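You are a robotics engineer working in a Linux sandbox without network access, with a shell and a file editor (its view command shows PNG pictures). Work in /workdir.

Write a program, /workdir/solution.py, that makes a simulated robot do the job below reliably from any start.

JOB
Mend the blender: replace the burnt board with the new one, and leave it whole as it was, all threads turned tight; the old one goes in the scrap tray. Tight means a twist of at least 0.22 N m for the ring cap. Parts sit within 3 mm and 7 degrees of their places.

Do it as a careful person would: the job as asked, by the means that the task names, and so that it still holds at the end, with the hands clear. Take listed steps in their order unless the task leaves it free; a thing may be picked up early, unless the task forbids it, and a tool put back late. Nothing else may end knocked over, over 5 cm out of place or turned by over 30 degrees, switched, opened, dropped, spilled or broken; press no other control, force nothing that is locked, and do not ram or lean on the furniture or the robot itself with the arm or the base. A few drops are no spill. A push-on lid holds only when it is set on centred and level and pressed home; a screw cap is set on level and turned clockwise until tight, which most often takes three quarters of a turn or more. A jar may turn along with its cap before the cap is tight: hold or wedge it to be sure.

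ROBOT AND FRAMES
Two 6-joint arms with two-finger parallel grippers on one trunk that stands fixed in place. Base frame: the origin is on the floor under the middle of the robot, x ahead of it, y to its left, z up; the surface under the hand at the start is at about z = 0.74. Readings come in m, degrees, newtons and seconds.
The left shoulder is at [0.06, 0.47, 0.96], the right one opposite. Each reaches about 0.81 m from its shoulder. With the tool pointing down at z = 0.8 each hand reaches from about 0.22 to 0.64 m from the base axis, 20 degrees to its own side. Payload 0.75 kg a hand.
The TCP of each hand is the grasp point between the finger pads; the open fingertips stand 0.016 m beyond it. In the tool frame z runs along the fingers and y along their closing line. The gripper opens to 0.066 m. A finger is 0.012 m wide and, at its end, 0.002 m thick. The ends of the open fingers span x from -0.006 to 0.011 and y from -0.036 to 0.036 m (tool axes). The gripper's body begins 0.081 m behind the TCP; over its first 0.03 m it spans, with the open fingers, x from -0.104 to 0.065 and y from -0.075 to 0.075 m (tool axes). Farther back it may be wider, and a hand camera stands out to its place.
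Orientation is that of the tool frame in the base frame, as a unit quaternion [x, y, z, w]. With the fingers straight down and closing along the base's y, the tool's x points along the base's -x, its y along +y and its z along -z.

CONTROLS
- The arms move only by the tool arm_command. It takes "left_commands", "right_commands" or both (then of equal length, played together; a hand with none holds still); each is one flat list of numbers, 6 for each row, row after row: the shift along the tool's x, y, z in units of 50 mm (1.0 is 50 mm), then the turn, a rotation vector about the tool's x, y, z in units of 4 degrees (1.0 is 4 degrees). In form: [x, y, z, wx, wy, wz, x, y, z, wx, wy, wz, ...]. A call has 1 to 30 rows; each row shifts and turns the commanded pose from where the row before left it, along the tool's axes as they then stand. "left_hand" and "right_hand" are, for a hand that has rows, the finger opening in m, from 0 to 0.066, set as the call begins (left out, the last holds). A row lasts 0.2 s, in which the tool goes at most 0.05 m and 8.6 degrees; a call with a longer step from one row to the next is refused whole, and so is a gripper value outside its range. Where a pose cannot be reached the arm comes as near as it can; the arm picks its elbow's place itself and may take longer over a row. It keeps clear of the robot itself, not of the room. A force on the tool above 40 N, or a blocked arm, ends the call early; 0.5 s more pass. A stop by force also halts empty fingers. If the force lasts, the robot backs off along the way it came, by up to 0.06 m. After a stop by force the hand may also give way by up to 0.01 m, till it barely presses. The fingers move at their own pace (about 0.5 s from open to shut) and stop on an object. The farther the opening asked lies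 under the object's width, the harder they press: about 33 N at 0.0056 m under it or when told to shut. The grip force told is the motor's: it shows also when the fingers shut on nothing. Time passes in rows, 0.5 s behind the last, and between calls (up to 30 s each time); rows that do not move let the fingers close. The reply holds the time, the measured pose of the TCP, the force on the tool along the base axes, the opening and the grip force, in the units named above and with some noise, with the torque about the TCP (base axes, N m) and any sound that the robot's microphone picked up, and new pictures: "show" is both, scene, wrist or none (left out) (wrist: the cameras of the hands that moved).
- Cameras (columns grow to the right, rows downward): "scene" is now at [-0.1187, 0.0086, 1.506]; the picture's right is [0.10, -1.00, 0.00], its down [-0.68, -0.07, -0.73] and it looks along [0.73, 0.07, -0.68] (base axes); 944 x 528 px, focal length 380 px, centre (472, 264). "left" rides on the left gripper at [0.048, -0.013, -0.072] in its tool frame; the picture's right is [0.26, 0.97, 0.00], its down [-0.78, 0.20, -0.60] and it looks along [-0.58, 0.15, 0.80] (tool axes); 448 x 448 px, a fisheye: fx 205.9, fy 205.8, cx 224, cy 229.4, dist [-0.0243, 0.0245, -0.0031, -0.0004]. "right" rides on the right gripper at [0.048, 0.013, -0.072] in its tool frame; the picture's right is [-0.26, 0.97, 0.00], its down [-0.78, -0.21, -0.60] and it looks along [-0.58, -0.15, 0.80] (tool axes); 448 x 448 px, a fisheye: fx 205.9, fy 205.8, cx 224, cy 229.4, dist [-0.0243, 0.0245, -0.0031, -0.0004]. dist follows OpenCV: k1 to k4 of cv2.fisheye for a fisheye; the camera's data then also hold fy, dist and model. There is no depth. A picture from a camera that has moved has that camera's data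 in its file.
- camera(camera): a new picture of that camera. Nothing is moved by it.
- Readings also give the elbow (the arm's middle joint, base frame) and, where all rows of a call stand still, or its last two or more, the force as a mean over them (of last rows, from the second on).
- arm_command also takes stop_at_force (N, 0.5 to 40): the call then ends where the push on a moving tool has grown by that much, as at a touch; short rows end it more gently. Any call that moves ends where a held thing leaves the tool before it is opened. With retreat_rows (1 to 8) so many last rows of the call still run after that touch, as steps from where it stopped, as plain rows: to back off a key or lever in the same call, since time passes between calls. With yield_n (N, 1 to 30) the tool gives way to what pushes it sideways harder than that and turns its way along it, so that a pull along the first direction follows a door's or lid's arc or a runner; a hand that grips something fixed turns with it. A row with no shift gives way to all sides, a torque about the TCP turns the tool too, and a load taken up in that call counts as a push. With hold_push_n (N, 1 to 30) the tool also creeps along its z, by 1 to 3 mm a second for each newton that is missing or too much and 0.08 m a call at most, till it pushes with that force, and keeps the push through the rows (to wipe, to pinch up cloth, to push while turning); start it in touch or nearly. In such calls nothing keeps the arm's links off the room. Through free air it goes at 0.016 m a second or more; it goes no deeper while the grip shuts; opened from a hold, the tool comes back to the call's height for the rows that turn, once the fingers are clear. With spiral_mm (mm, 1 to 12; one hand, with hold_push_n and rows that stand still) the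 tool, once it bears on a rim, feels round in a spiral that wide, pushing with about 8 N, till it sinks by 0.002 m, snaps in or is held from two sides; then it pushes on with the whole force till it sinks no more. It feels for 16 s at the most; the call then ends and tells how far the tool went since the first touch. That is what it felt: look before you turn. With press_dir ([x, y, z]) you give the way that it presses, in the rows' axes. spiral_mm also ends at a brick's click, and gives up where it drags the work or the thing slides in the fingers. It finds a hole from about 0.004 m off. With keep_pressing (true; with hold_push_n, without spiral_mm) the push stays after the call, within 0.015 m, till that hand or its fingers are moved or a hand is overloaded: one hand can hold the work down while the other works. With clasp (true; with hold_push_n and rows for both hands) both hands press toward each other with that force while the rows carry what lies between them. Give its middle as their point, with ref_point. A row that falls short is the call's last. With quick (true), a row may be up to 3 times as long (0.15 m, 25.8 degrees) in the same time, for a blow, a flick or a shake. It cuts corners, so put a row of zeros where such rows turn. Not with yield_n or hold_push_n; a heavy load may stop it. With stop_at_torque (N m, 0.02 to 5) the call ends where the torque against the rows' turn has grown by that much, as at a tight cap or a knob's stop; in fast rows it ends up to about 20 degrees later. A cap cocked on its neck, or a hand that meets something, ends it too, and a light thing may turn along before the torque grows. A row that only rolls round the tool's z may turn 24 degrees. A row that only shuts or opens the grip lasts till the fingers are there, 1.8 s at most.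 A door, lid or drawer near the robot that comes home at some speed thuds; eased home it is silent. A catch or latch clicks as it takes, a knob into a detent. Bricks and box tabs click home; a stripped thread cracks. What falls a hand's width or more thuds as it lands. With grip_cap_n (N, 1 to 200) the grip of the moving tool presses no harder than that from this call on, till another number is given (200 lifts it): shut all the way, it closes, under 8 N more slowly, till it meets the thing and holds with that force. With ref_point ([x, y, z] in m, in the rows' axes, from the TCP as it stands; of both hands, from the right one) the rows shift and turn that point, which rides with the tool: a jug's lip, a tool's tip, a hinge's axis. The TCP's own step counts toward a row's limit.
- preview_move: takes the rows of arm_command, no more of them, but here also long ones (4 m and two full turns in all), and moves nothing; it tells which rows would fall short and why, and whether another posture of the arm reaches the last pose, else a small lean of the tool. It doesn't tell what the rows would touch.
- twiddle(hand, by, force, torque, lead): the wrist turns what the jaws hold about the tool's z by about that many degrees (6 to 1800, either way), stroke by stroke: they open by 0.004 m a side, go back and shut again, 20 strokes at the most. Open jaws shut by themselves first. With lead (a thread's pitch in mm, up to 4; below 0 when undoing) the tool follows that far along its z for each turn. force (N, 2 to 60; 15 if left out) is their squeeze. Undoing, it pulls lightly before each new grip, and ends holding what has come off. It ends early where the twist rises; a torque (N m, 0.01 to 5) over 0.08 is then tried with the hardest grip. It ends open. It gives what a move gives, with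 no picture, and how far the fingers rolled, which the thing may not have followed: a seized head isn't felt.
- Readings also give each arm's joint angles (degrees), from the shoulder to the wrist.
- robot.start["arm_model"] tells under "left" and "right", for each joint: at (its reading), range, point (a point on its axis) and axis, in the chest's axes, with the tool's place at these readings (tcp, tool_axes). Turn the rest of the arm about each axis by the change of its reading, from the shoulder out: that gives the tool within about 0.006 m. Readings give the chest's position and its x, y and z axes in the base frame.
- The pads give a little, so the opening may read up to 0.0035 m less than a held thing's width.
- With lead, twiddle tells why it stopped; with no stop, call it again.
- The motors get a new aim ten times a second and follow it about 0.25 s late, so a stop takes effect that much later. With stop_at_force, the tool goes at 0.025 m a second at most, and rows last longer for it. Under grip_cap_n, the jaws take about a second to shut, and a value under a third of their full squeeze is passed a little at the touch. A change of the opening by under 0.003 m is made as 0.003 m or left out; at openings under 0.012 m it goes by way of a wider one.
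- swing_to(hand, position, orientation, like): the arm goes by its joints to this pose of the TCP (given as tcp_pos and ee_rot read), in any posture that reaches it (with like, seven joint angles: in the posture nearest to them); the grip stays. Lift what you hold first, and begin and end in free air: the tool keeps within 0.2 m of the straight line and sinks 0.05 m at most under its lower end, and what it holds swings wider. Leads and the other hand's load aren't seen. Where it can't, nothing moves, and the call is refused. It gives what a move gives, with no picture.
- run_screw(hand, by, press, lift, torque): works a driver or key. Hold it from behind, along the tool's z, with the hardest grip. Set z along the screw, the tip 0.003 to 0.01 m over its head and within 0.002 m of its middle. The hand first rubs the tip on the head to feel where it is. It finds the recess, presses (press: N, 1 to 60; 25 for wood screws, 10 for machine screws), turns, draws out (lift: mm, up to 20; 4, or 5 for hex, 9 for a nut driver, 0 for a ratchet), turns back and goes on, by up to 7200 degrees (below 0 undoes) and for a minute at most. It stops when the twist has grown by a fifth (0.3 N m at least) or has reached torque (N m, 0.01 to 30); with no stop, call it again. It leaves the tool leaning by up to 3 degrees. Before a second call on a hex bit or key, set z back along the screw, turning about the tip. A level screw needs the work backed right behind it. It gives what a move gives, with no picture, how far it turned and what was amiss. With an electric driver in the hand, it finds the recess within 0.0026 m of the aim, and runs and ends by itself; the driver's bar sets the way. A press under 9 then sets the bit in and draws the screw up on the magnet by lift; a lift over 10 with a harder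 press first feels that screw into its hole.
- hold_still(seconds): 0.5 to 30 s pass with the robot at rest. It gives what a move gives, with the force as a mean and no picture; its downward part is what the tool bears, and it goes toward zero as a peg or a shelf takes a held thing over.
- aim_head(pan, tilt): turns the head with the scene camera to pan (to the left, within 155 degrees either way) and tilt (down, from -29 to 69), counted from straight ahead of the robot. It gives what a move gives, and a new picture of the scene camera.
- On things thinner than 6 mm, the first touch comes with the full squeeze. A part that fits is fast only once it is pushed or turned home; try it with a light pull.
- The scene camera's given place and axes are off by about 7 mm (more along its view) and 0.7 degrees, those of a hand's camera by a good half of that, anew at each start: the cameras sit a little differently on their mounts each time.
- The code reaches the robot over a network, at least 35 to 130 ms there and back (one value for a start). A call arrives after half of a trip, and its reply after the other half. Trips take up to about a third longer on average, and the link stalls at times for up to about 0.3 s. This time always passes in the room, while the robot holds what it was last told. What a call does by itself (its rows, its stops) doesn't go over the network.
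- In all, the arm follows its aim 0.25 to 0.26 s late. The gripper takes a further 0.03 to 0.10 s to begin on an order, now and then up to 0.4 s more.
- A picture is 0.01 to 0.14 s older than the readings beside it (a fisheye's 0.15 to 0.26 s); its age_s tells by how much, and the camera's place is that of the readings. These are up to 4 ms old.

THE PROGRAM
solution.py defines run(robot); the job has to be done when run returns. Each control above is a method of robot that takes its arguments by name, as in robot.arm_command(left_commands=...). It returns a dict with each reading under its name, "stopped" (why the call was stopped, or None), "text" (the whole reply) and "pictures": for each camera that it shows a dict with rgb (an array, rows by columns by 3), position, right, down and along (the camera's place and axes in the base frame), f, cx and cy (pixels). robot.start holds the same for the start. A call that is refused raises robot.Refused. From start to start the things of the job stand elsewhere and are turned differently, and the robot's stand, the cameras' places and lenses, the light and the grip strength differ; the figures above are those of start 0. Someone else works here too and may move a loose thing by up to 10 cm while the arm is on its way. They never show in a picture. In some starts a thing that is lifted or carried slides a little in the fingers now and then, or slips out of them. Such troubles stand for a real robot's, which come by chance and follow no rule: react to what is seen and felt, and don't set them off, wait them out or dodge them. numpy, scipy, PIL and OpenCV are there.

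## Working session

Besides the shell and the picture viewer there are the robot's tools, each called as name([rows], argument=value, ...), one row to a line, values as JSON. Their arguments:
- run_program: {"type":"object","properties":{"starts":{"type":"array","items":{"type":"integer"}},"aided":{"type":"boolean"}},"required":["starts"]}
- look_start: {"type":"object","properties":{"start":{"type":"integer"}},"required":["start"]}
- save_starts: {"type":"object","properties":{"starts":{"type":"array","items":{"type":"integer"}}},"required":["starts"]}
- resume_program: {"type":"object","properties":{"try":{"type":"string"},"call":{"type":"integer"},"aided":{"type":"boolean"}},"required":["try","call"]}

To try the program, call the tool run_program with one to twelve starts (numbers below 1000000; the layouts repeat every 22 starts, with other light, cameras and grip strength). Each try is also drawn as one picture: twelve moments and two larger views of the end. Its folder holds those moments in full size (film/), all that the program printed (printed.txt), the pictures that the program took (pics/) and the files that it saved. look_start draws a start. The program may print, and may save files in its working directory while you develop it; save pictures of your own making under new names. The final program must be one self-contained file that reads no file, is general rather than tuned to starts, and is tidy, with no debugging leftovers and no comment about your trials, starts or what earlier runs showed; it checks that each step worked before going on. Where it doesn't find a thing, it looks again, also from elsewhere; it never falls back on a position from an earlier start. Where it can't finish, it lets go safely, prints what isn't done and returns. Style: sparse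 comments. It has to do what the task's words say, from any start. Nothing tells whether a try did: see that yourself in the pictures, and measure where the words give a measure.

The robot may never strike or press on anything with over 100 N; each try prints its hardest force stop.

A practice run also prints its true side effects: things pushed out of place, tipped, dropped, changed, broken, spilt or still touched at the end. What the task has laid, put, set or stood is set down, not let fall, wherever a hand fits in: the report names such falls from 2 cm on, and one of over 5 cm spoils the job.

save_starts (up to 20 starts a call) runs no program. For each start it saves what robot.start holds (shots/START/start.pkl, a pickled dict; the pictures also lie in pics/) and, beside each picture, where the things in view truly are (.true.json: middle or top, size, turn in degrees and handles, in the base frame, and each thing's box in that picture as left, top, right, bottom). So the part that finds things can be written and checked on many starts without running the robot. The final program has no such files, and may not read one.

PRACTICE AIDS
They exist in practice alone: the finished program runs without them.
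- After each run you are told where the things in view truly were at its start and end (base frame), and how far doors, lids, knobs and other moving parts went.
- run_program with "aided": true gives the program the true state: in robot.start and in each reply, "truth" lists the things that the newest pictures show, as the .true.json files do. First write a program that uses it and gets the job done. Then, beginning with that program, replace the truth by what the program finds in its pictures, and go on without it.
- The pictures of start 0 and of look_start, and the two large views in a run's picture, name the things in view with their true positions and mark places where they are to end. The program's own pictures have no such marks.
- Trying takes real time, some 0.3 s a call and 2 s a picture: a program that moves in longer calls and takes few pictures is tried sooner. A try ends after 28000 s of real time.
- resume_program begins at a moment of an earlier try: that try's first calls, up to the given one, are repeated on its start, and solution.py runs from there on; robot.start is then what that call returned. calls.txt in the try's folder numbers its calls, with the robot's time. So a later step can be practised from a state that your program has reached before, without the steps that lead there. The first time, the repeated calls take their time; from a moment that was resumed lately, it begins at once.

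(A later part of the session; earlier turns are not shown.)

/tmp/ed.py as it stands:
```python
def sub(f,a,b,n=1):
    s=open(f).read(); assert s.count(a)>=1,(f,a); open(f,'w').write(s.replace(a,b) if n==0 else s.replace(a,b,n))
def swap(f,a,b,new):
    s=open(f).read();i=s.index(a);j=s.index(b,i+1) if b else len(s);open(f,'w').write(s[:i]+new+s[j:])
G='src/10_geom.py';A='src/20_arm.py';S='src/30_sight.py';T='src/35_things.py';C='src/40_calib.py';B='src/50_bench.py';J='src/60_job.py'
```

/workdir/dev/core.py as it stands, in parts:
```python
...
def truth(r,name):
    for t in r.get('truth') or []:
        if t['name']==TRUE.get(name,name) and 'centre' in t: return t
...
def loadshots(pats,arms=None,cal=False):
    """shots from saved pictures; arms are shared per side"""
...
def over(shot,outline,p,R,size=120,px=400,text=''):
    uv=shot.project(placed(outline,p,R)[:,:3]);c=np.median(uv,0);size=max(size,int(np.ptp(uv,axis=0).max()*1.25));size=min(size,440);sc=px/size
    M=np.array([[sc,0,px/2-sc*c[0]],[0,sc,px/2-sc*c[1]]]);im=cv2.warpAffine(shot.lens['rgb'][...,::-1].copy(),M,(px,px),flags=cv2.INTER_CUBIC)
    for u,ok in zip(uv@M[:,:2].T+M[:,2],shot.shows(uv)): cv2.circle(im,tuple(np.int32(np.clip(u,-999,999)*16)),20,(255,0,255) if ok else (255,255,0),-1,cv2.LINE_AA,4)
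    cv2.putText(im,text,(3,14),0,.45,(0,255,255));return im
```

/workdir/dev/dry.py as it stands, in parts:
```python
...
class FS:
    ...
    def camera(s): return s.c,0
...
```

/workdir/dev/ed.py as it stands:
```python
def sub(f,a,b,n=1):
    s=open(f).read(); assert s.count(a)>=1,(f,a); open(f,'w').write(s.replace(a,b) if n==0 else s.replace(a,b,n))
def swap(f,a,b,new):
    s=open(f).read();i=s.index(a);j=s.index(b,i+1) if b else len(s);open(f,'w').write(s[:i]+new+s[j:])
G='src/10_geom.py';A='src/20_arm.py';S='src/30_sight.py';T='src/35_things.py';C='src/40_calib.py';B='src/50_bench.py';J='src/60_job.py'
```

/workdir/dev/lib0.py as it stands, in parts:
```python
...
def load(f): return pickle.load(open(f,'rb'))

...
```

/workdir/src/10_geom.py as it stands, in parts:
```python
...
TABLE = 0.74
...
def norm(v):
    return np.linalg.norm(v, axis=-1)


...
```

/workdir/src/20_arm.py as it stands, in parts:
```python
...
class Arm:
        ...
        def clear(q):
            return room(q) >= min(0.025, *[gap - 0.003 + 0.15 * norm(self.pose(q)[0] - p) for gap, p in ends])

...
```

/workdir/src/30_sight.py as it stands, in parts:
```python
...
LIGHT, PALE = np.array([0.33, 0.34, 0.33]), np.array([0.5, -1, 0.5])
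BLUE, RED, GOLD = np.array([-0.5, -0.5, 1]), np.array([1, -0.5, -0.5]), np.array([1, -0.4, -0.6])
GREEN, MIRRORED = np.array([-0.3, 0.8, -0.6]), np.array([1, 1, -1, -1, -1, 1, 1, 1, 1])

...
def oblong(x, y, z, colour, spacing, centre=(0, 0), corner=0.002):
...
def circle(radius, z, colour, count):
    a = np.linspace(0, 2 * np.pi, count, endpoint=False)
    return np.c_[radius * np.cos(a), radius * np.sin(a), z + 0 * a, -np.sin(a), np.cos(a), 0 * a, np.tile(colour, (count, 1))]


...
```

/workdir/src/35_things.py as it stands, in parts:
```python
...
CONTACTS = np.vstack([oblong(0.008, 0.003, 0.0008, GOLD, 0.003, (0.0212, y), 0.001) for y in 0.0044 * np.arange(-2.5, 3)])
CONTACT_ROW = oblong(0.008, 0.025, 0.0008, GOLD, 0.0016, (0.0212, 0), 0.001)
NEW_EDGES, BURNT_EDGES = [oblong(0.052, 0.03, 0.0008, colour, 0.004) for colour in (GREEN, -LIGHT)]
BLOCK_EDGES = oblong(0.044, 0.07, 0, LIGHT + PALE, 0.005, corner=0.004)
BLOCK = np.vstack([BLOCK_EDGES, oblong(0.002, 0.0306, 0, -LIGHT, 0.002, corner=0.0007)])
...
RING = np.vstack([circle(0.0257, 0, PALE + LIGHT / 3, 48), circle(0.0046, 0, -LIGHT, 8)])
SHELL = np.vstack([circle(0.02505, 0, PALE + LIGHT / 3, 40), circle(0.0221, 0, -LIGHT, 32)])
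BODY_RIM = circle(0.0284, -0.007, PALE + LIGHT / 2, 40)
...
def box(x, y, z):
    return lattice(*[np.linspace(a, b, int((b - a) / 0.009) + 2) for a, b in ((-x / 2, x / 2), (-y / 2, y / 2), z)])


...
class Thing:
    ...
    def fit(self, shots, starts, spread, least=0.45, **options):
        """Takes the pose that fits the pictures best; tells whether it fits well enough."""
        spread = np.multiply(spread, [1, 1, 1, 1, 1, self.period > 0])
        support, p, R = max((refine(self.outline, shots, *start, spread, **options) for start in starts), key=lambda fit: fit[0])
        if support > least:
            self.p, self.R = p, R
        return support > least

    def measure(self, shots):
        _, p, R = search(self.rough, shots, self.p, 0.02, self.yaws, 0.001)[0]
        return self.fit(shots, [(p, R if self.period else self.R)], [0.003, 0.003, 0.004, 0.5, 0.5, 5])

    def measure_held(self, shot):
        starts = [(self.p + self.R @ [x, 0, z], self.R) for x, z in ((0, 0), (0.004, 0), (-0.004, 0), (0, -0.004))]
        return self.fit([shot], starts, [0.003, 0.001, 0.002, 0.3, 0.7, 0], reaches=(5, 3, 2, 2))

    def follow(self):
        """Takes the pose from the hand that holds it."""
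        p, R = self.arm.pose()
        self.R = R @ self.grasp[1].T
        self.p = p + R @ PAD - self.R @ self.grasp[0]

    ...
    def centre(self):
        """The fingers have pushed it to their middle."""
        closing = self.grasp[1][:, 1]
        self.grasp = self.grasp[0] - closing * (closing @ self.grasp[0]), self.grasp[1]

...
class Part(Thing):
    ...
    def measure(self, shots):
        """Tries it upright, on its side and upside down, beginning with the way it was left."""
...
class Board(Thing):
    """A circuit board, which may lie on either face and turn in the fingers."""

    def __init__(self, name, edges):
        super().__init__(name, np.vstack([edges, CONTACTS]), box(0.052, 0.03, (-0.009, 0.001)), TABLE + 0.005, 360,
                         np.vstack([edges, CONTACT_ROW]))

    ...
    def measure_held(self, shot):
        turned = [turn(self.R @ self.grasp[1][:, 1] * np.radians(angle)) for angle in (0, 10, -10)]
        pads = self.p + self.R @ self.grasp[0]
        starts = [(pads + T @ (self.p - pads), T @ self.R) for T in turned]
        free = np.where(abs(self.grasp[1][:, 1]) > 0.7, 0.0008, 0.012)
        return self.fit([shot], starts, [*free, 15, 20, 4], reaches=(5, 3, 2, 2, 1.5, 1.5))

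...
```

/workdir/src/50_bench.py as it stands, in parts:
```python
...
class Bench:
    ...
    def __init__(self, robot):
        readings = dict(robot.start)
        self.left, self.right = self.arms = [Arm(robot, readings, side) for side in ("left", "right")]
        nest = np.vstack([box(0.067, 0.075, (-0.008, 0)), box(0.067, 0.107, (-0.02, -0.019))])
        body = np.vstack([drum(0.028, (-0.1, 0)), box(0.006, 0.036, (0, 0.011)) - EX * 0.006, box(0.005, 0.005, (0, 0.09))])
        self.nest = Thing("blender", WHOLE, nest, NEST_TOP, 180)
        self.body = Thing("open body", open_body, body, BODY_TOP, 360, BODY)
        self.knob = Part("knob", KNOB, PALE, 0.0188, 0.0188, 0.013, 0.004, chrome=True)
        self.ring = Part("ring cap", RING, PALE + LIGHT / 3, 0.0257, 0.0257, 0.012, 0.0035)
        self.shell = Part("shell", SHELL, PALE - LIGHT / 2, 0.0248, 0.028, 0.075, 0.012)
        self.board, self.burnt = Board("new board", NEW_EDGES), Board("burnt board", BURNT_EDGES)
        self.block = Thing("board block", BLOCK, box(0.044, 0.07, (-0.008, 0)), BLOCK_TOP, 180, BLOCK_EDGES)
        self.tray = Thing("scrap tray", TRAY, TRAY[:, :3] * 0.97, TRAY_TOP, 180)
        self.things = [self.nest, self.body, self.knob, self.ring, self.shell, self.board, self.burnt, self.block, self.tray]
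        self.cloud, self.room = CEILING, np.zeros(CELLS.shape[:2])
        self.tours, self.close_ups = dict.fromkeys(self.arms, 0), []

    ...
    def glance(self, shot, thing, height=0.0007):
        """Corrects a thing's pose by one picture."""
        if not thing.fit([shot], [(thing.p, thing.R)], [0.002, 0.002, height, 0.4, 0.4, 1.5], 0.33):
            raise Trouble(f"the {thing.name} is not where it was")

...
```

View /tmp/a.png

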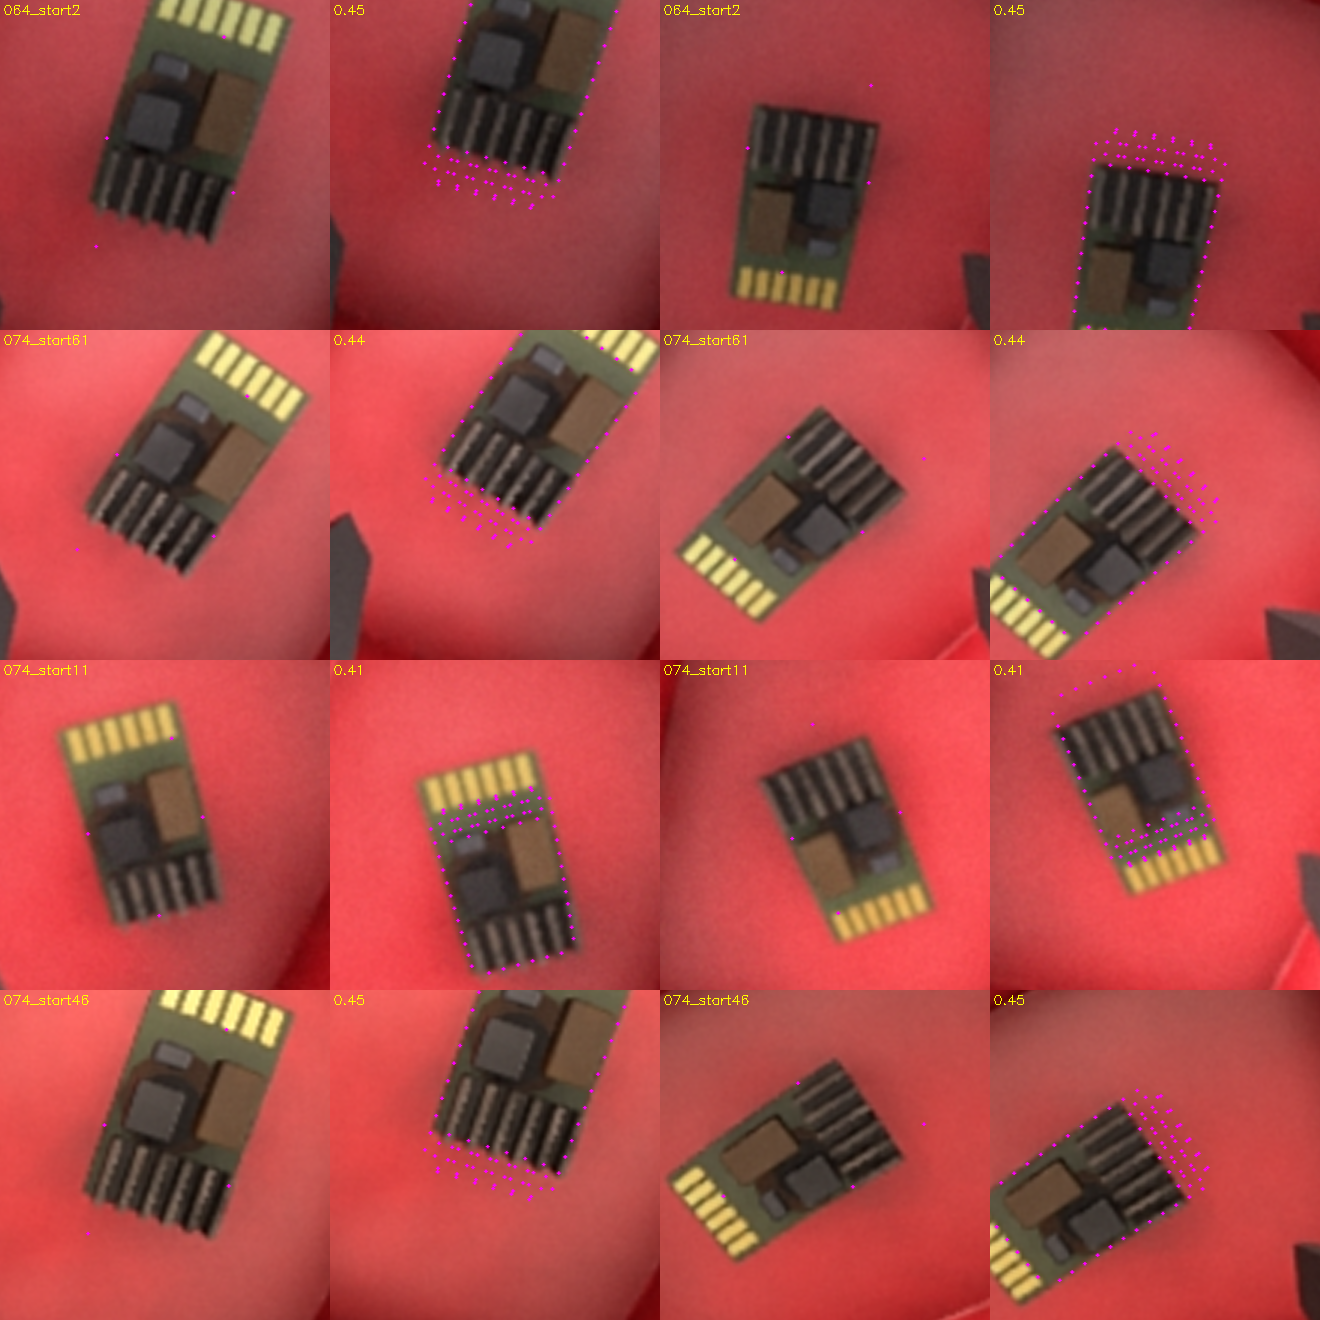

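```bash
cd /workdir && nproc && cat > dev/bench.py <<'E'
# offline benchmark of measure/glance/measure_held: python dev/bench.py kind attr [hi|lo]
import os;os.environ['OMP_NUM_THREADS']=os.environ['OPENBLAS_NUM_THREADS']='1'
import sys;sys.path.insert(0,'dev')
import core
from core import *
from multiprocessing import Pool
cv2.setNumThreads(1)
job=Job(type('R',(),dict(start=pickle.load(open('/workdir/shots/0/start.pkl','rb')))))
RUNS=[d for d in sorted(glob.glob('runs/*_start*')) if int(d[5:8]) in (64,66) or int(d[5:8])>=74]
_r=refine;sup=[]
def w(*a,**k):
    r=_r(*a,**k);sup.append(r);return r
core.refine=w
def cases(kind,attr):
    tag=getattr(job,attr).name.split()[0];out=[]
    for d in RUNS:
        fs=sorted(glob.glob(f'{d}/p*_{kind}-{tag}.pkl'))
        out+=[fs[i:i+2] for i in range(0,len(fs)-1,2)] if kind=='inspect' else [[f] for f in fs]
    return out
def one(a):
    kind,attr,fs=a;t=getattr(job,attr);shots=loadshots(fs,cal=True);sup.clear()
    t.p,t.R,t.grasp=shots[0].things[t.name];p0=t.p
    if hasattr(t,'outlines'): t.outline=t.outlines[0]
    T=truth(dict(truth=shots[0].truth),t.name)
    there=T is not None and norm((np.array(T['centre'])-t.p)[:2])<.025 and T['foot_top_z'][0]-.02<t.p[2]<T['foot_top_z'][1]+.015
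    try:
        if kind=='inspect': ok=t.measure(shots)
        elif kind=='checkhold':
            t.arm=shots[0].arm;t.centre();t.follow();p0=t.p;ok=t.measure_held(shots[0]);t.arm=None
        else: job.glance(shots[0],t);ok=True
    except Trouble: ok=False
    s,p,R=max(sup,key=lambda x:x[0])
    return dict(f=fs,name=fs[0][5:8]+'/'+fs[0].split('start')[1].split('/')[0]+':'+fs[0].split('/p')[1][:3],s=s,ok=ok,there=there,p=p,R=R,p0=p0,T=T,outline=t.outline if not callable(t.outline) else None)
def bench(kind,attr,n=6):
    with Pool(os.cpu_count()) as P: rs=P.map(one,[(kind,attr,c) for c in cases(kind,attr)])
    for hi in (0,1):
        for there in (1,0):
            v=sorted([r for r in rs if (r['p0'][2]>.86)==hi and r['there']==there],key=lambda r:r['s']*(1 if there else -1))
            if v: print('%s %s %s %s n=%d ok=%d med %.2f |'%(kind,attr,'hi' if hi else 'lo','there' if there else 'ABSENT',len(v),sum(r['ok'] for r in v),np.median([r['s'] for r in v])),' '.join('%.2f:%s'%(r['s'],r['name']) for r in v[:n]))
    return rs
def show(rs,attr,cols=4,px=330):
    ims=[]
    for r in rs:
        for sh in loadshots(r['f'],cal=True):
            o=r['outline'] if r['outline'] is not None else getattr(job,attr).outline((sh.camera()[0]-r['p'])@r['R'])
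            ims.append(over(sh,o,r['p'],r['R'],110,px,'%s %.2f'%(r['name'],r['s'])))
    ims+=[ims[0]*0]*(-len(ims)%cols)
    cv2.imwrite('/tmp/a.png',np.vstack([np.hstack(ims[i:i+cols]) for i in range(0,len(ims),cols)]))
if __name__=='__main__':
    for spec in sys.argv[1:]:
        kind,attr,*sel=spec.split(':');rs=bench(kind,attr)
        if sel: show(sorted([r for r in rs if r['there'] and (r['p0'][2]>.86)==(sel[0]=='hi')],key=lambda r:r['s'])[:6 if kind=='inspect' else 12],attr)
E
time python dev/bench.py inspect:burnt inspect:shell inspect:body:hi
```

```text
2
inspect burnt lo there n=92 ok=91 med 0.87 | 0.44:074/61:066 0.45:064/2:064 0.45:074/11:095 0.45:074/46:063 0.45:074/61:097 0.46:066/11:109
inspect burnt lo ABSENT n=11 ok=1 med 0.24 | 0.88:066/15:061 0.44:066/11:081 0.41:074/11:067 0.28:066/11:083 0.27:074/11:069 0.24:066/11:085
inspect shell lo there n=32 ok=32 med 0.93 | 0.77:064/8:071 0.80:064/0:076 0.85:066/15:071 0.87:066/18:073 0.89:074/4:084 0.89:074/45:073
inspect shell lo ABSENT n=60 ok=0 med 0.37 | 0.47:074/45:109 0.47:074/45:199 0.46:066/11:153 0.45:066/11:255 0.45:074/45:111 0.45:066/11:188
inspect shell hi there n=81 ok=76 med 0.74 | 0.31:074/45:195 0.31:074/45:231 0.31:074/45:115 0.31:074/45:157 0.40:074/45:078 0.47:074/45:047
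inspect body hi there n=61 ok=61 med 0.73 | 0.48:074/61:051 0.57:066/34:047 0.59:064/8:048 0.59:074/56:047 0.60:074/46:051 0.61:074/44:053
real	0m43.709s
user	1m21.721s
sys	0m2.436s
```

View /tmp/a.png

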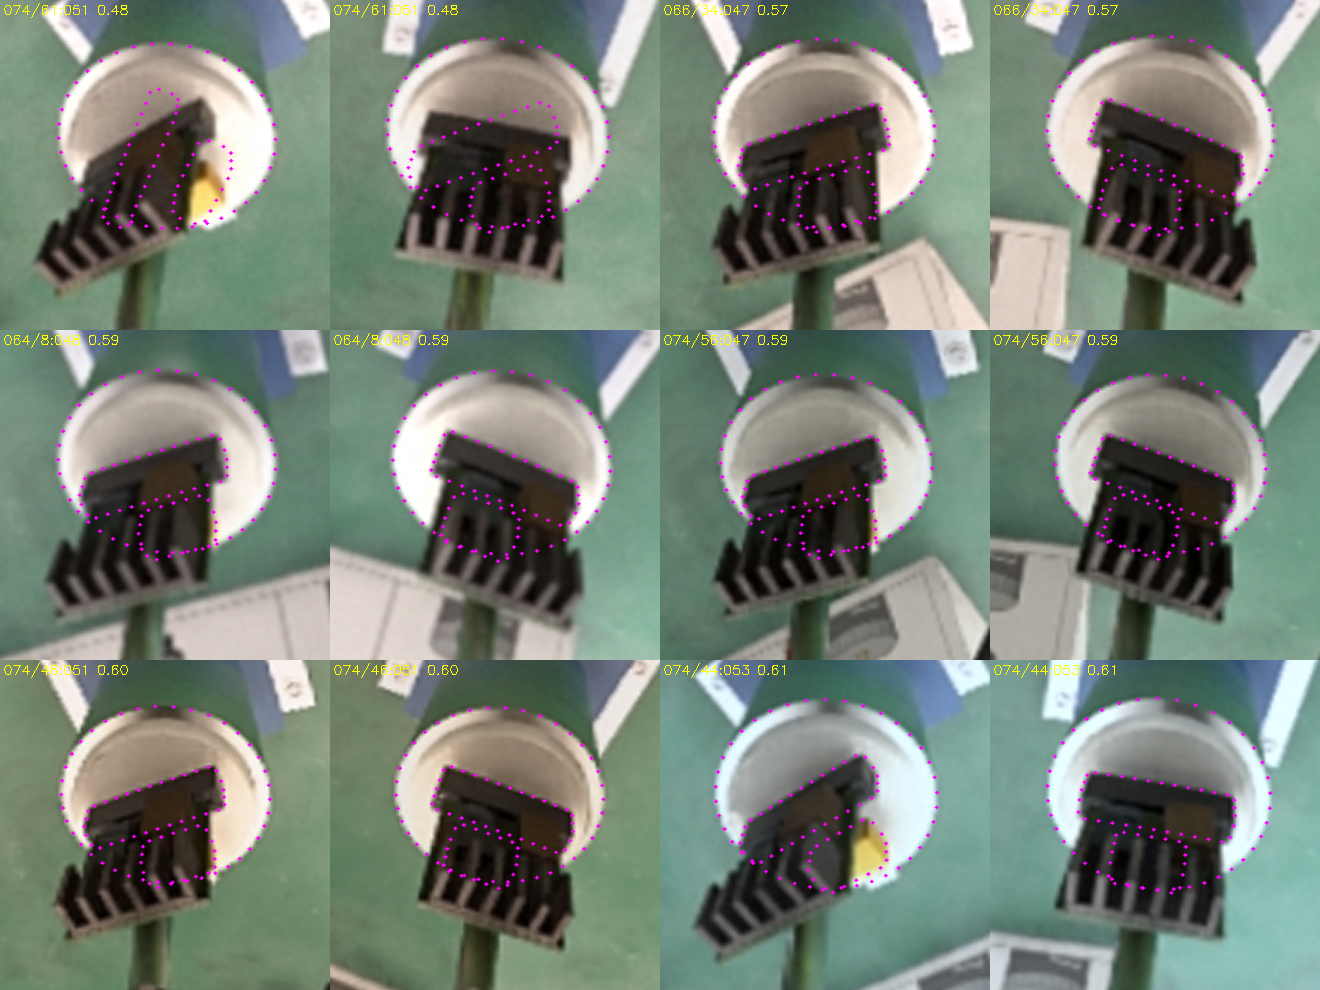

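```bash
cd /workdir && cp -r src dev/src_old11 && python - <<'E'
import sys;sys.path.insert(0,'dev')
from ed import *
sub(T,"return self.fit(shots, [(p, R if self.period else self.R)], [0.003, 0.003, 0.004, 0.5, 0.5, 5])",
"return self.fit(shots, [(p, self.R), (p, R if self.period else self.R)], [0.003, 0.003, 0.004, 0.5, 0.5, 5])")
sub(T,"SHELL = np.vstack([circle(0.02505, 0, PALE + LIGHT / 3, 40), circle(0.0221, 0, -LIGHT, 32)])","SHELL = np.vstack([circle(0.02505, 0, PALE, 48), circle(0.0221, 0, -LIGHT - 1.5 * PALE, 16)])")
sub(T,"CONTACT_ROW = oblong(0.008, 0.025, 0.0008, GOLD, 0.0016, (0.0212, 0), 0.001)\n","")
sub(T,"def __init__(self, name, edges):\n        super().__init__(name, np.vstack([edges, CONTACTS]), box(0.052, 0.03, (-0.009, 0.001)), TABLE + 0.005, 360,\n                         np.vstack([edges, CONTACT_ROW]))",
"def __init__(self, name, colour, gold):\n        edges, row = oblong(0.052, 0.03, 0.0008, colour, 0.004), oblong(0.008, 0.025, 0.0008, gold, 0.0016, (0.0212, 0), 0.001)\n        super().__init__(name, np.vstack([edges, CONTACTS]), box(0.052, 0.03, (-0.009, 0.001)), TABLE + 0.005, 360, np.vstack([edges, row]))")
sub(T,"NEW_EDGES, BURNT_EDGES = [oblong(0.052, 0.03, 0.0008, colour, 0.004) for colour in (GREEN, -LIGHT)]\n","")
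sub(B,'Board("new board", NEW_EDGES), Board("burnt board", BURNT_EDGES)','Board("new board", GREEN, GOLD), Board("burnt board", -LIGHT, YELLOW)')
sub(S,"GREEN, MIRRORED = np.array([-0.3, 0.8, -0.6]), np.array","GREEN, YELLOW, MIRRORED = np.array([-0.3, 0.8, -0.6]), np.array([0.3, 0.7, -0.6]), np.array")
E
time python dev/bench.py inspect:burnt inspect:body inspect:shell:hi checkhold:shell take:shell
```

```text
inspect burnt lo there n=92 ok=92 med 0.86 | 0.50:074/4:056 0.58:064/5:064 0.67:066/31:060 0.67:074/61:097 0.67:066/16:053 0.68:074/19:053
inspect burnt lo ABSENT n=11 ok=3 med 0.27 | 0.88:066/15:061 0.83:066/11:081 0.79:074/11:067 0.30:074/4:061 0.28:066/11:083 0.27:074/11:069
inspect body hi there n=61 ok=61 med 0.73 | 0.57:066/34:047 0.59:064/8:048 0.59:074/56:047 0.60:074/46:051 0.62:066/16:047 0.62:074/4:048
inspect shell lo there n=32 ok=32 med 0.95 | 0.87:066/29:080 0.92:064/10:077 0.92:064/8:071 0.92:066/25:075 0.92:074/56:071 0.93:066/34:069
inspect shell lo ABSENT n=60 ok=0 med 0.37 | 0.47:074/45:109 0.47:074/45:199 0.46:066/11:153 0.45:066/11:255 0.45:074/45:111 0.45:066/11:188
inspect shell hi there n=81 ok=81 med 0.80 | 0.67:074/45:155 0.69:074/45:195 0.70:074/45:193 0.71:066/25:048 0.71:074/4:044 0.72:074/45:078
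checkhold shell lo ABSENT n=18 ok=18 med 0.82 | 0.98:074/53:076 0.96:066/16:046 0.93:066/39:050 0.93:064/2:051 0.89:064/6:051 0.89:074/51:047
checkhold shell hi there n=9 ok=8 med 0.47 | 0.41:066/14:081 0.45:074/44:080 0.45:074/44:082 0.46:074/44:081 0.47:074/46:081 0.48:074/56:077
checkhold shell hi ABSENT n=71 ok=39 med 0.47 | 0.91:066/34:046 0.91:066/39:080 0.91:064/10:054 0.89:066/13:050 0.89:066/29:052 0.84:066/14:053
take shell lo there n=31 ok=31 med 0.88 | 0.70:074/56:073 0.75:074/51:072 0.78:074/44:077 0.81:064/10:079 0.83:066/25:077 0.83:074/4:086
take shell lo ABSENT n=1 ok=0 med 0.05 | 0.05:066/29:077
take shell hi there n=46 ok=46 med 0.70 | 0.39:064/8:046 0.42:074/19:045 0.44:074/4:046 0.53:074/49:050 0.56:074/4:091 0.59:064/5:050
real	0m52.344s
user	1m36.910s
sys	0m3.186s
```

View /tmp/a.png

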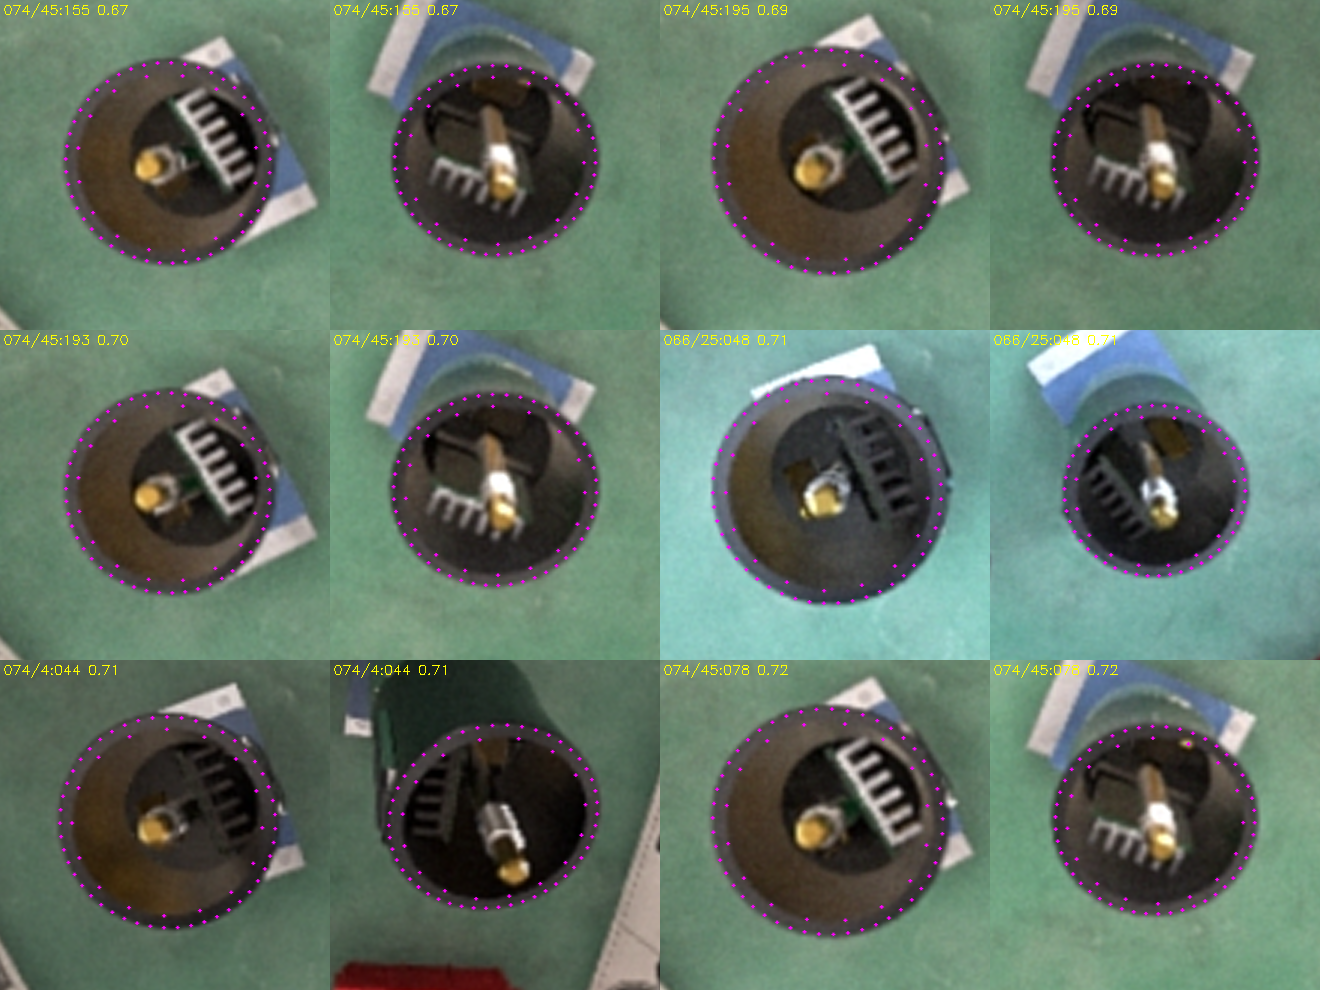

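```bash
cd /workdir && sed -i "s/^    try:$/    there=there or kind=='checkhold'\n    try:/" dev/bench.py && python - <<'E'
import sys;sys.path.insert(0,'dev')
from bench import *
a=bench('checkhold','shell');b=bench('take','shell')
k=lambda r:r['s']
show(sorted([r for r in a if r['there']],key=k)[:16:2]+sorted([r for r in b if r['there']],key=k)[:4],'shell')
E
```

```text
checkhold shell lo there n=18 ok=18 med 0.82 | 0.58:074/53:050 0.59:066/31:051 0.60:064/5:051 0.61:074/44:052 0.74:074/61:050 0.75:066/23:050
checkhold shell hi there n=80 ok=47 med 0.47 | 0.30:064/8:074 0.30:064/8:075 0.30:074/19:072 0.30:074/19:073 0.30:074/4:087 0.30:074/4:088
take shell lo there n=31 ok=31 med 0.88 | 0.70:074/56:073 0.75:074/51:072 0.78:074/44:077 0.81:064/10:079 0.83:066/25:077 0.83:074/4:086
take shell lo ABSENT n=1 ok=0 med 0.05 | 0.05:066/29:077
take shell hi there n=46 ok=46 med 0.70 | 0.39:064/8:046 0.42:074/19:045 0.44:074/4:046 0.53:074/49:050 0.56:074/4:091 0.59:064/5:050
```

View /tmp/a.png

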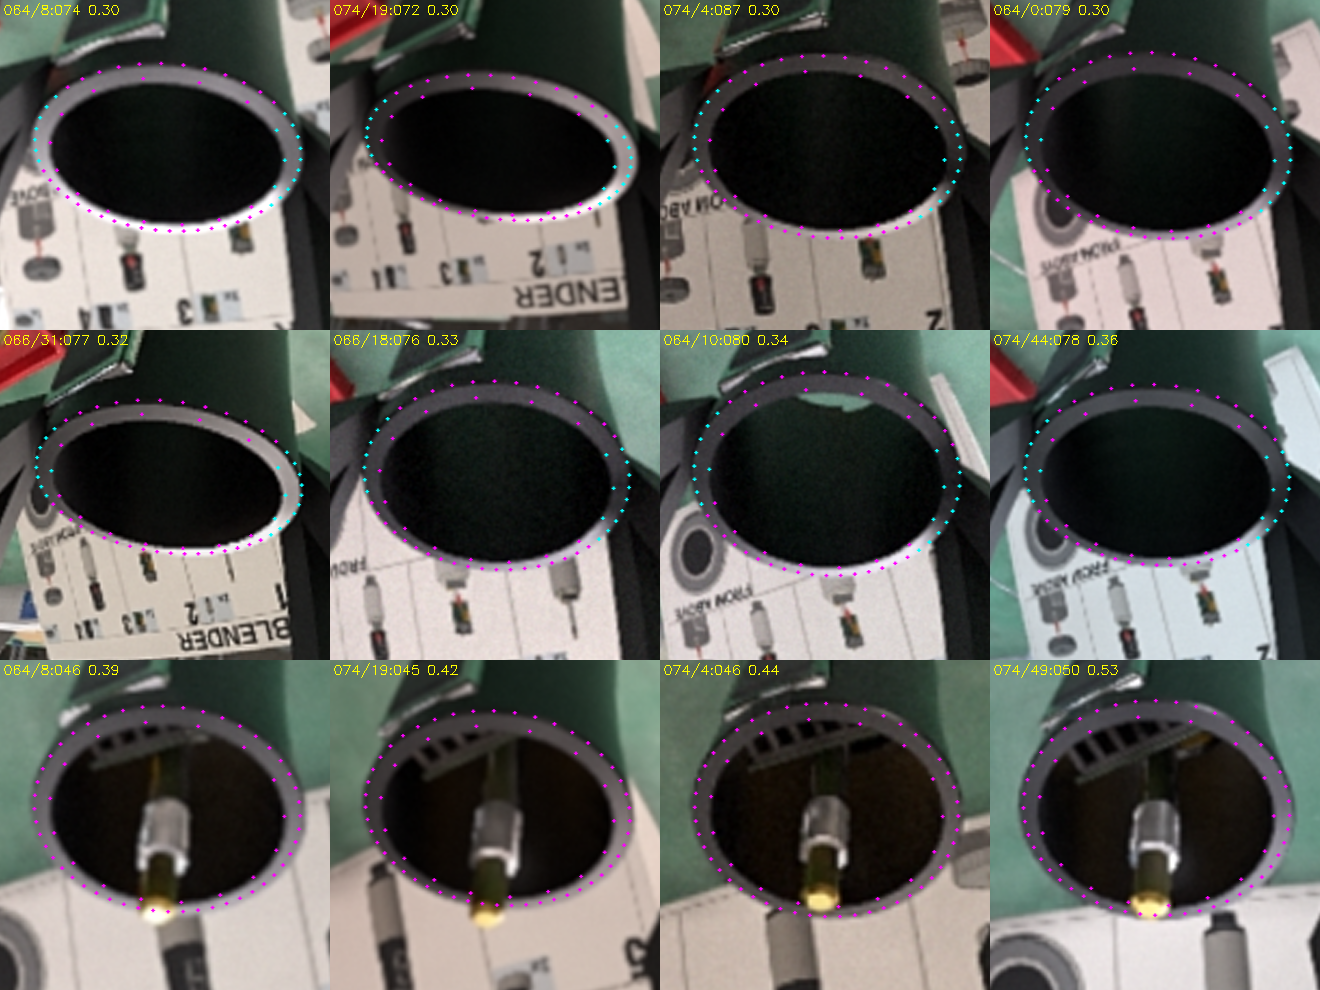

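```bash
cd /workdir && cat > /tmp/sw.py <<'E'
import sys;sys.path.insert(0,'dev')
from bench import *
for lo,ip,no,ni in [(1/3,1.5,40,32),(.15,1.5,40,32),(.15,2.5,36,36),(0.15,1,40,32)]:
    o=np.vstack([circle(0.02505, 0, PALE+lo*LIGHT, no), circle(0.0221, 0, -LIGHT - ip * PALE, ni)])
    s=job.shell;s.outlines=(o,)+s.outlines[1:];s.rough=o;s.looks[0]=(o,)+s.looks[0][1:]
    print('==',lo,ip,no,ni)
    for k in('inspect','checkhold','take'): bench(k,'shell',4)
E
python /tmp/sw.py | grep -v ABSENT
```

```text
== 0.3333333333333333 1.5 40 32
inspect shell lo there n=32 ok=32 med 0.93 | 0.78:064/8:071 0.80:064/0:076 0.83:066/15:071 0.88:066/18:073
inspect shell hi there n=81 ok=79 med 0.74 | 0.26:074/45:195 0.33:074/45:157 0.56:074/45:078 0.58:074/45:047
checkhold shell lo there n=18 ok=18 med 0.80 | 0.58:066/16:046 0.67:074/61:050 0.69:074/51:047 0.71:064/2:051
checkhold shell hi there n=80 ok=80 med 0.71 | 0.48:066/13:077 0.51:066/29:083 0.52:066/13:076 0.52:066/15:075
take shell lo there n=31 ok=31 med 0.92 | 0.74:064/5:076 0.75:066/23:075 0.75:074/51:072 0.79:074/53:079
take shell hi there n=46 ok=46 med 0.81 | 0.60:074/11:124 0.61:074/44:085 0.64:074/19:045 0.65:074/11:121
== 0.15 1.5 40 32
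inspect shell lo there n=32 ok=32 med 0.96 | 0.90:066/29:080 0.92:064/0:076 0.92:074/4:084 0.92:074/45:073
inspect shell hi there n=81 ok=81 med 0.80 | 0.59:074/45:195 0.60:074/45:157 0.62:074/45:078 0.63:074/45:047
checkhold shell lo there n=18 ok=18 med 0.80 | 0.66:066/16:046 0.69:064/5:051 0.75:074/61:050 0.76:064/2:051
checkhold shell hi there n=80 ok=80 med 0.65 | 0.48:066/15:074 0.48:066/15:075 0.50:066/13:076 0.50:066/16:072
take shell lo there n=31 ok=31 med 0.94 | 0.81:074/19:071 0.83:064/0:078 0.86:064/5:076 0.88:074/51:072
take shell hi there n=46 ok=46 med 0.77 | 0.54:074/11:124 0.57:074/19:045 0.58:074/11:121 0.60:074/11:112
== 0.15 2.5 36 36
inspect shell lo there n=32 ok=32 med 0.97 | 0.90:066/29:080 0.92:064/0:076 0.93:074/4:084 0.94:064/2:075
inspect shell hi there n=81 ok=81 med 0.81 | 0.61:074/45:195 0.61:074/45:231 0.62:074/45:047 0.62:074/45:078
checkhold shell lo there n=18 ok=18 med 0.81 | 0.62:064/5:051 0.69:064/2:051 0.70:066/16:046 0.72:074/47:051
checkhold shell hi there n=80 ok=80 med 0.69 | 0.46:066/15:074 0.49:074/56:077 0.52:066/34:072 0.53:074/51:073
take shell lo there n=31 ok=31 med 0.93 | 0.81:074/19:071 0.82:074/51:072 0.86:064/0:078 0.88:064/5:076
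take shell hi there n=46 ok=46 med 0.80 | 0.56:074/11:124 0.57:074/11:115 0.57:074/44:085 0.58:074/19:045
== 0.15 1 40 32
inspect shell lo there n=32 ok=32 med 0.96 | 0.89:066/29:080 0.92:064/0:076 0.92:074/4:084 0.92:074/45:073
inspect shell hi there n=81 ok=81 med 0.79 | 0.59:074/45:195 0.60:074/45:157 0.62:074/45:078 0.63:074/45:047
checkhold shell lo there n=18 ok=18 med 0.81 | 0.64:066/16:046 0.69:064/5:051 0.69:074/56:046 0.70:074/61:050
checkhold shell hi there n=80 ok=79 med 0.67 | 0.42:066/13:076 0.48:066/15:074 0.48:066/15:075 0.50:066/16:072
take shell lo there n=31 ok=31 med 0.93 | 0.81:074/19:071 0.83:064/0:078 0.86:064/5:076 0.86:074/51:072
take shell hi there n=46 ok=46 med 0.76 | 0.54:074/11:124 0.57:074/11:121 0.58:074/19:045 0.61:074/11:112
```

```bash
cd /workdir && python - <<'E'
import sys;sys.path.insert(0,'dev')
from ed import *
sub(T,"SHELL = np.vstack([circle(0.02505, 0, PALE, 48), circle(0.0221, 0, -LIGHT - 1.5 * PALE, 16)])","SHELL = np.vstack([circle(0.02505, 0, PALE + LIGHT / 7, 36), circle(0.0221, 0, -LIGHT - 2 * PALE, 36)])")
sub(T,"[0.003, 0.001, 0.002, 0.3, 0.7, 0], reaches=(5, 3, 2, 2))","[0.003, 0.001, 0.002, 0.3, 0.7, 0], 0.36, reaches=(5, 3, 2, 2))")
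E
python - <<'E'
import sys;sys.path.insert(0,'dev')
from bench import *
k=lambda r:r['s'];ims=[]
for kind,attr,hi,n in [('inspect','knob',1,1),('inspect','ring',0,1),('inspect','tray',0,1),('inspect','block',0,1),('inspect','burnt',0,2),('checkhold','burnt',0,2),('checkhold','board',0,2)]:
    a=bench(kind,attr,4)
    show(sorted([r for r in a if r['there'] and (r['p0'][2]>.86)==hi],key=k)[:n],attr,cols=2,px=300)
    im=cv2.imread('/tmp/a.png');ims+=[im[i:i+300] for i in range(0,len(im),300)]
cv2.imwrite('/tmp/a.png',np.vstack([np.hstack(ims[i:i+2]) for i in range(0,8,2)]))
E
```

```text
inspect knob lo there n=29 ok=29 med 0.96 | 0.92:064/5:090 0.92:074/56:093 0.94:066/16:085 0.94:066/23:094
inspect knob lo ABSENT n=1 ok=0 med 0.05 | 0.05:074/47:096
inspect knob hi there n=90 ok=90 med 0.94 | 0.57:066/14:100 0.58:066/14:102 0.82:066/16:091 0.84:066/16:031
inspect ring lo there n=31 ok=30 med 0.97 | 0.50:066/23:080 0.91:066/29:087 0.92:074/49:084 0.93:064/8:078
inspect ring lo ABSENT n=3 ok=0 med 0.05 | 0.26:066/14:046 0.05:066/23:083 0.01:066/15:081
inspect ring hi there n=86 ok=86 med 0.88 | 0.77:064/2:042 0.82:064/5:042 0.82:066/15:037 0.82:066/16:037
inspect tray lo there n=28 ok=28 med 0.97 | 0.71:074/56:051 0.71:074/49:056 0.81:066/13:055 0.82:064/5:056
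inspect tray lo ABSENT n=4 ok=4 med 0.83 | 0.97:066/39:056 0.96:074/61:058 0.71:066/11:073 0.64:074/11:059
inspect block lo there n=63 ok=63 med 0.91 | 0.64:064/5:068 0.65:064/8:064 0.67:066/16:063 0.69:074/51:064
inspect burnt lo there n=92 ok=92 med 0.86 | 0.50:074/4:056 0.58:064/5:064 0.67:066/31:060 0.67:074/61:097
inspect burnt lo ABSENT n=11 ok=3 med 0.27 | 0.88:066/15:061 0.83:066/11:081 0.79:074/11:067 0.30:074/4:061
checkhold burnt lo there n=63 ok=61 med 0.94 | 0.37:074/51:059 0.44:074/56:058 0.53:066/15:058 0.59:066/29:064
checkhold board lo there n=117 ok=117 med 1.00 | 0.53:074/44:031 0.66:064/0:031 0.88:066/14:029 0.89:066/39:073
checkhold board hi there n=35 ok=35 med 0.76 | 0.59:074/19:067 0.62:074/45:071 0.68:074/53:071 0.70:066/25:072
```

View /tmp/a.png

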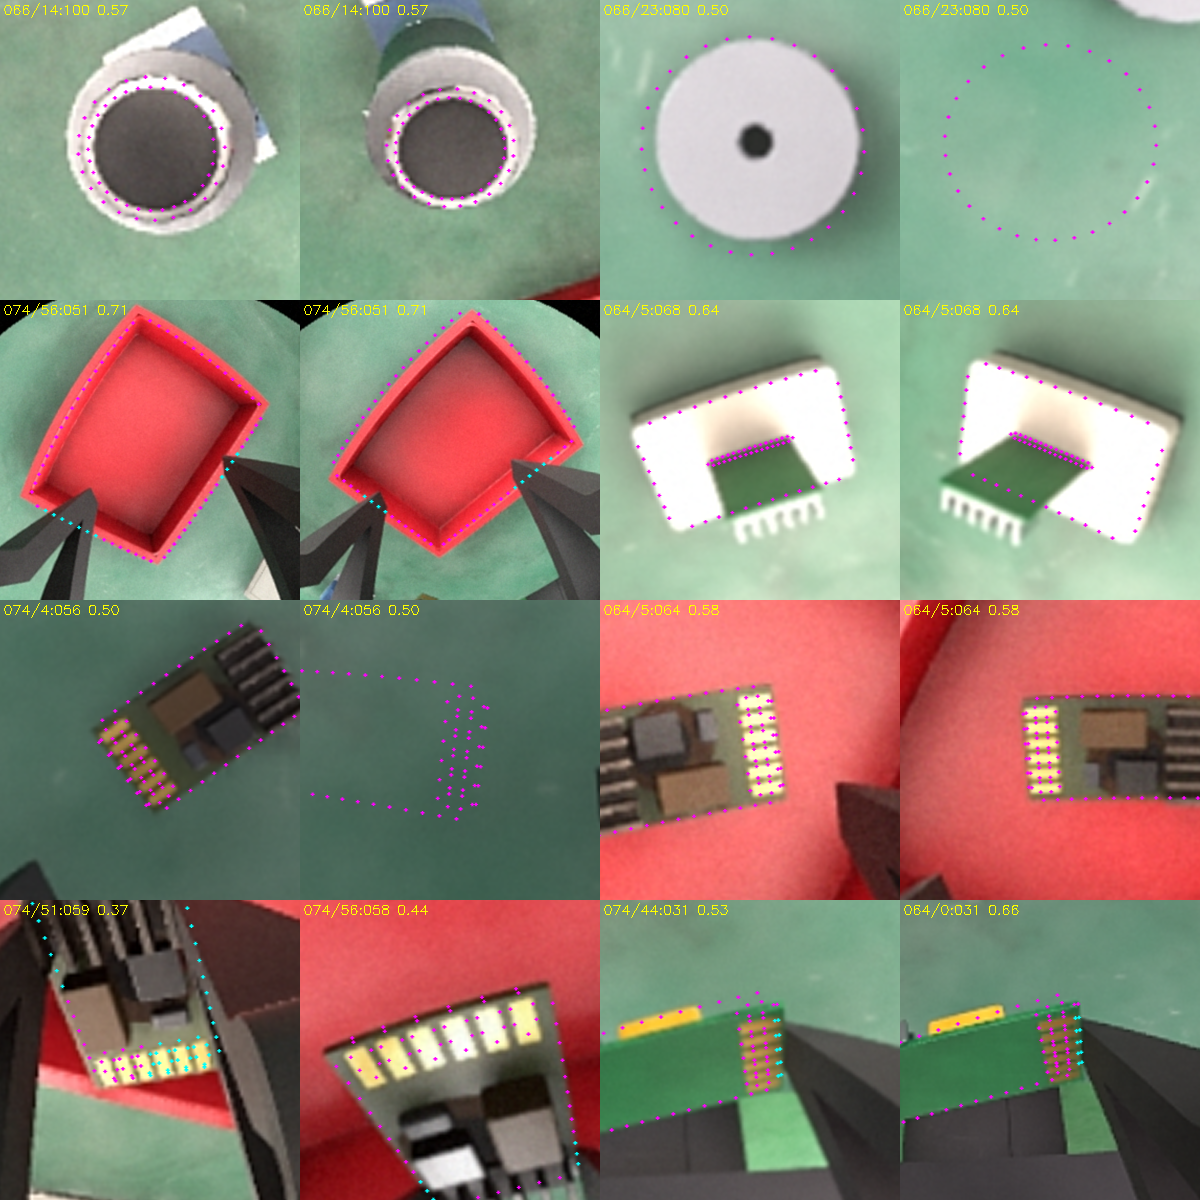

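```bash
cd /workdir && grep -n "CHECKPOINT\|Trouble:\|!!" runs/074_start11/log.txt | cut -c1-160 | head -50; sed -n '/CHECKPOINT remove_knob/,/CHECKPOINT remove_ring/p' runs/074_start11/log.txt | grep -v "File\|self\.\|travel\|line ->" | cut -c1-170 | head -50
```

```text
1:== CHECKPOINT survey call 0 t 0.0 real 0 cpu 0
88:== CHECKPOINT stand_board call 111 t 244.8 real 107 cpu 13
260:== CHECKPOINT remove_knob call 201 t 421.9 real 165 cpu 17
311:core.Trouble: the knob is not where it was
363:  !! heard: pop
393:== CHECKPOINT remove_ring call 299 t 635.1 real 247 cpu 19
513:== CHECKPOINT remove_shell call 432 t 926.6 real 352 cpu 21
568:== CHECKPOINT remove_burnt call 470 t 998.9 real 375 cpu 21
620:== CHECKPOINT scrap_burnt call 505 t 1060.1 real 393 cpu 22
927:== CHECKPOINT fit_board call 706 t 1508.9 real 521 cpu 34
1007:== CHECKPOINT fit_shell call 760 t 1615.2 real 552 cpu 36
1398:== CHECKPOINT fit_ring call 1091 t 2175.9 real 716 cpu 40
1655:== CHECKPOINT fit_knob call 1355 t 2662.2 real 911 cpu 42
1729:!! heard: snap
1744:== CHECKPOINT rest call 1422 t 2798.9 real 955 cpu 43
== CHECKPOINT remove_knob call 201 t 421.9 real 165 cpu 17
find knob
  inspect knob (473.4 181.2 967.0)[yaw 1.3 z [ 0.  0. 90.]] TRUE [0.47, 0.17, 0.96] yaw -90.0 tilt 0 z [0.954, 0.967]
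    grip -> l (0.066,) 0.0658 0.1N
    pic 35
    pic 36
    search [('0.48', '(472.4 182.2 967.0)', 0)]
    refine 0.88 moved (0.1 -0.1 -0.5) [-0. -0. -0.]
  inspect -> True knob (472.5 182.1 966.5)[yaw 1.3 z [ 0. -0. 90.]] TRUE [0.47, 0.17, 0.96] yaw -90.0 tilt 0 z [0.954, 0.967]
find -> None knob (472.5 182.1 966.5)[yaw 1.3 z [ 0. -0. 90.]] TRUE [0.47, 0.17, 0.96] yaw -90.0 tilt 0 z [0.954, 0.967]
grip -> r (0.066,) 0.0659 0.1N
pic 37
refine 0.28 moved (0.2 -0.4 0.2) [ 0.   0.1 -1. ]
refine 0.21 moved (-2.3 0.2 2.6) [ 0.  -0.  -2.3]
refine 0.27 moved (-2.5 1.8 1.2) [-0.  -0.1 -1. ]
refine 0.14 moved (-2.5 1.6 -1.0) [ 0.  -0.1  0.5]
refine 0.18 moved (-0.1 1.8 0.7) [ 0.  -0.  -1.9]
refine 0.24 moved (-10.6 2.1 3.0) [-0.  -0.2  1.7]
grip -> r (0,) 0.0524 32.8N
take knob (472.5 182.1 966.5)[yaw -34.9 z [ 0.  0. 90.]] TRUE [0.478, 0.18, 0.961] yaw -90.0 tilt 4 z [0.953, 0.969]
  grip -> l (0.0556,) 0.0559 0.1N
  pic 38
  glance knob (472.5 182.1 966.5)[yaw -34.9 z [ 0.  0. 90.]] TRUE [0.478, 0.181, 0.961] yaw -90.0 tilt 4 z [0.953, 0.969]
    refine 0.14 moved (-0.8 1.4 0.1) [ 0. -0. -0.]
Traceback (most recent call last):
core.Trouble: the knob is not where it was

grip -> l (0.066,) 0.0658 0.0N
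grip -> r (0.066,) 0.0659 0.0N
find knob
  inspect knob (472.5 182.1 966.5)[yaw -34.9 z [ 0.  0. 90.]] TRUE [0.47, 0.17, 0.96] yaw -90.0 tilt 0 z [0.954, 0.967]
    grip -> l (0.066,) 0.0658 0.0N
    pic 39
    pic 40
    search [('0.44', '(472.5 182.1 966.5)', 0)]
    refine 0.91 moved (0.1 0.0 0.6) [-0. -0. -0.]
  inspect -> True knob (472.7 182.2 967.1)[yaw -34.9 z [ 0. -0. 90.]] TRUE [0.47, 0.17, 0.96] yaw -90.0 tilt 0 z [0.954, 0.967]
find -> None knob (472.7 182.2 967.1)[yaw -34.9 z [ 0. -0. 90.]] TRUE [0.47, 0.17, 0.96] yaw -90.0 tilt 0 z [0.954, 0.967]
grip -> r (0.066,) 0.0659 0.0N
pic 41
refine 0.28 moved (-0.4 -1.9 1.0) [ 0.   0.  -1.2]
```

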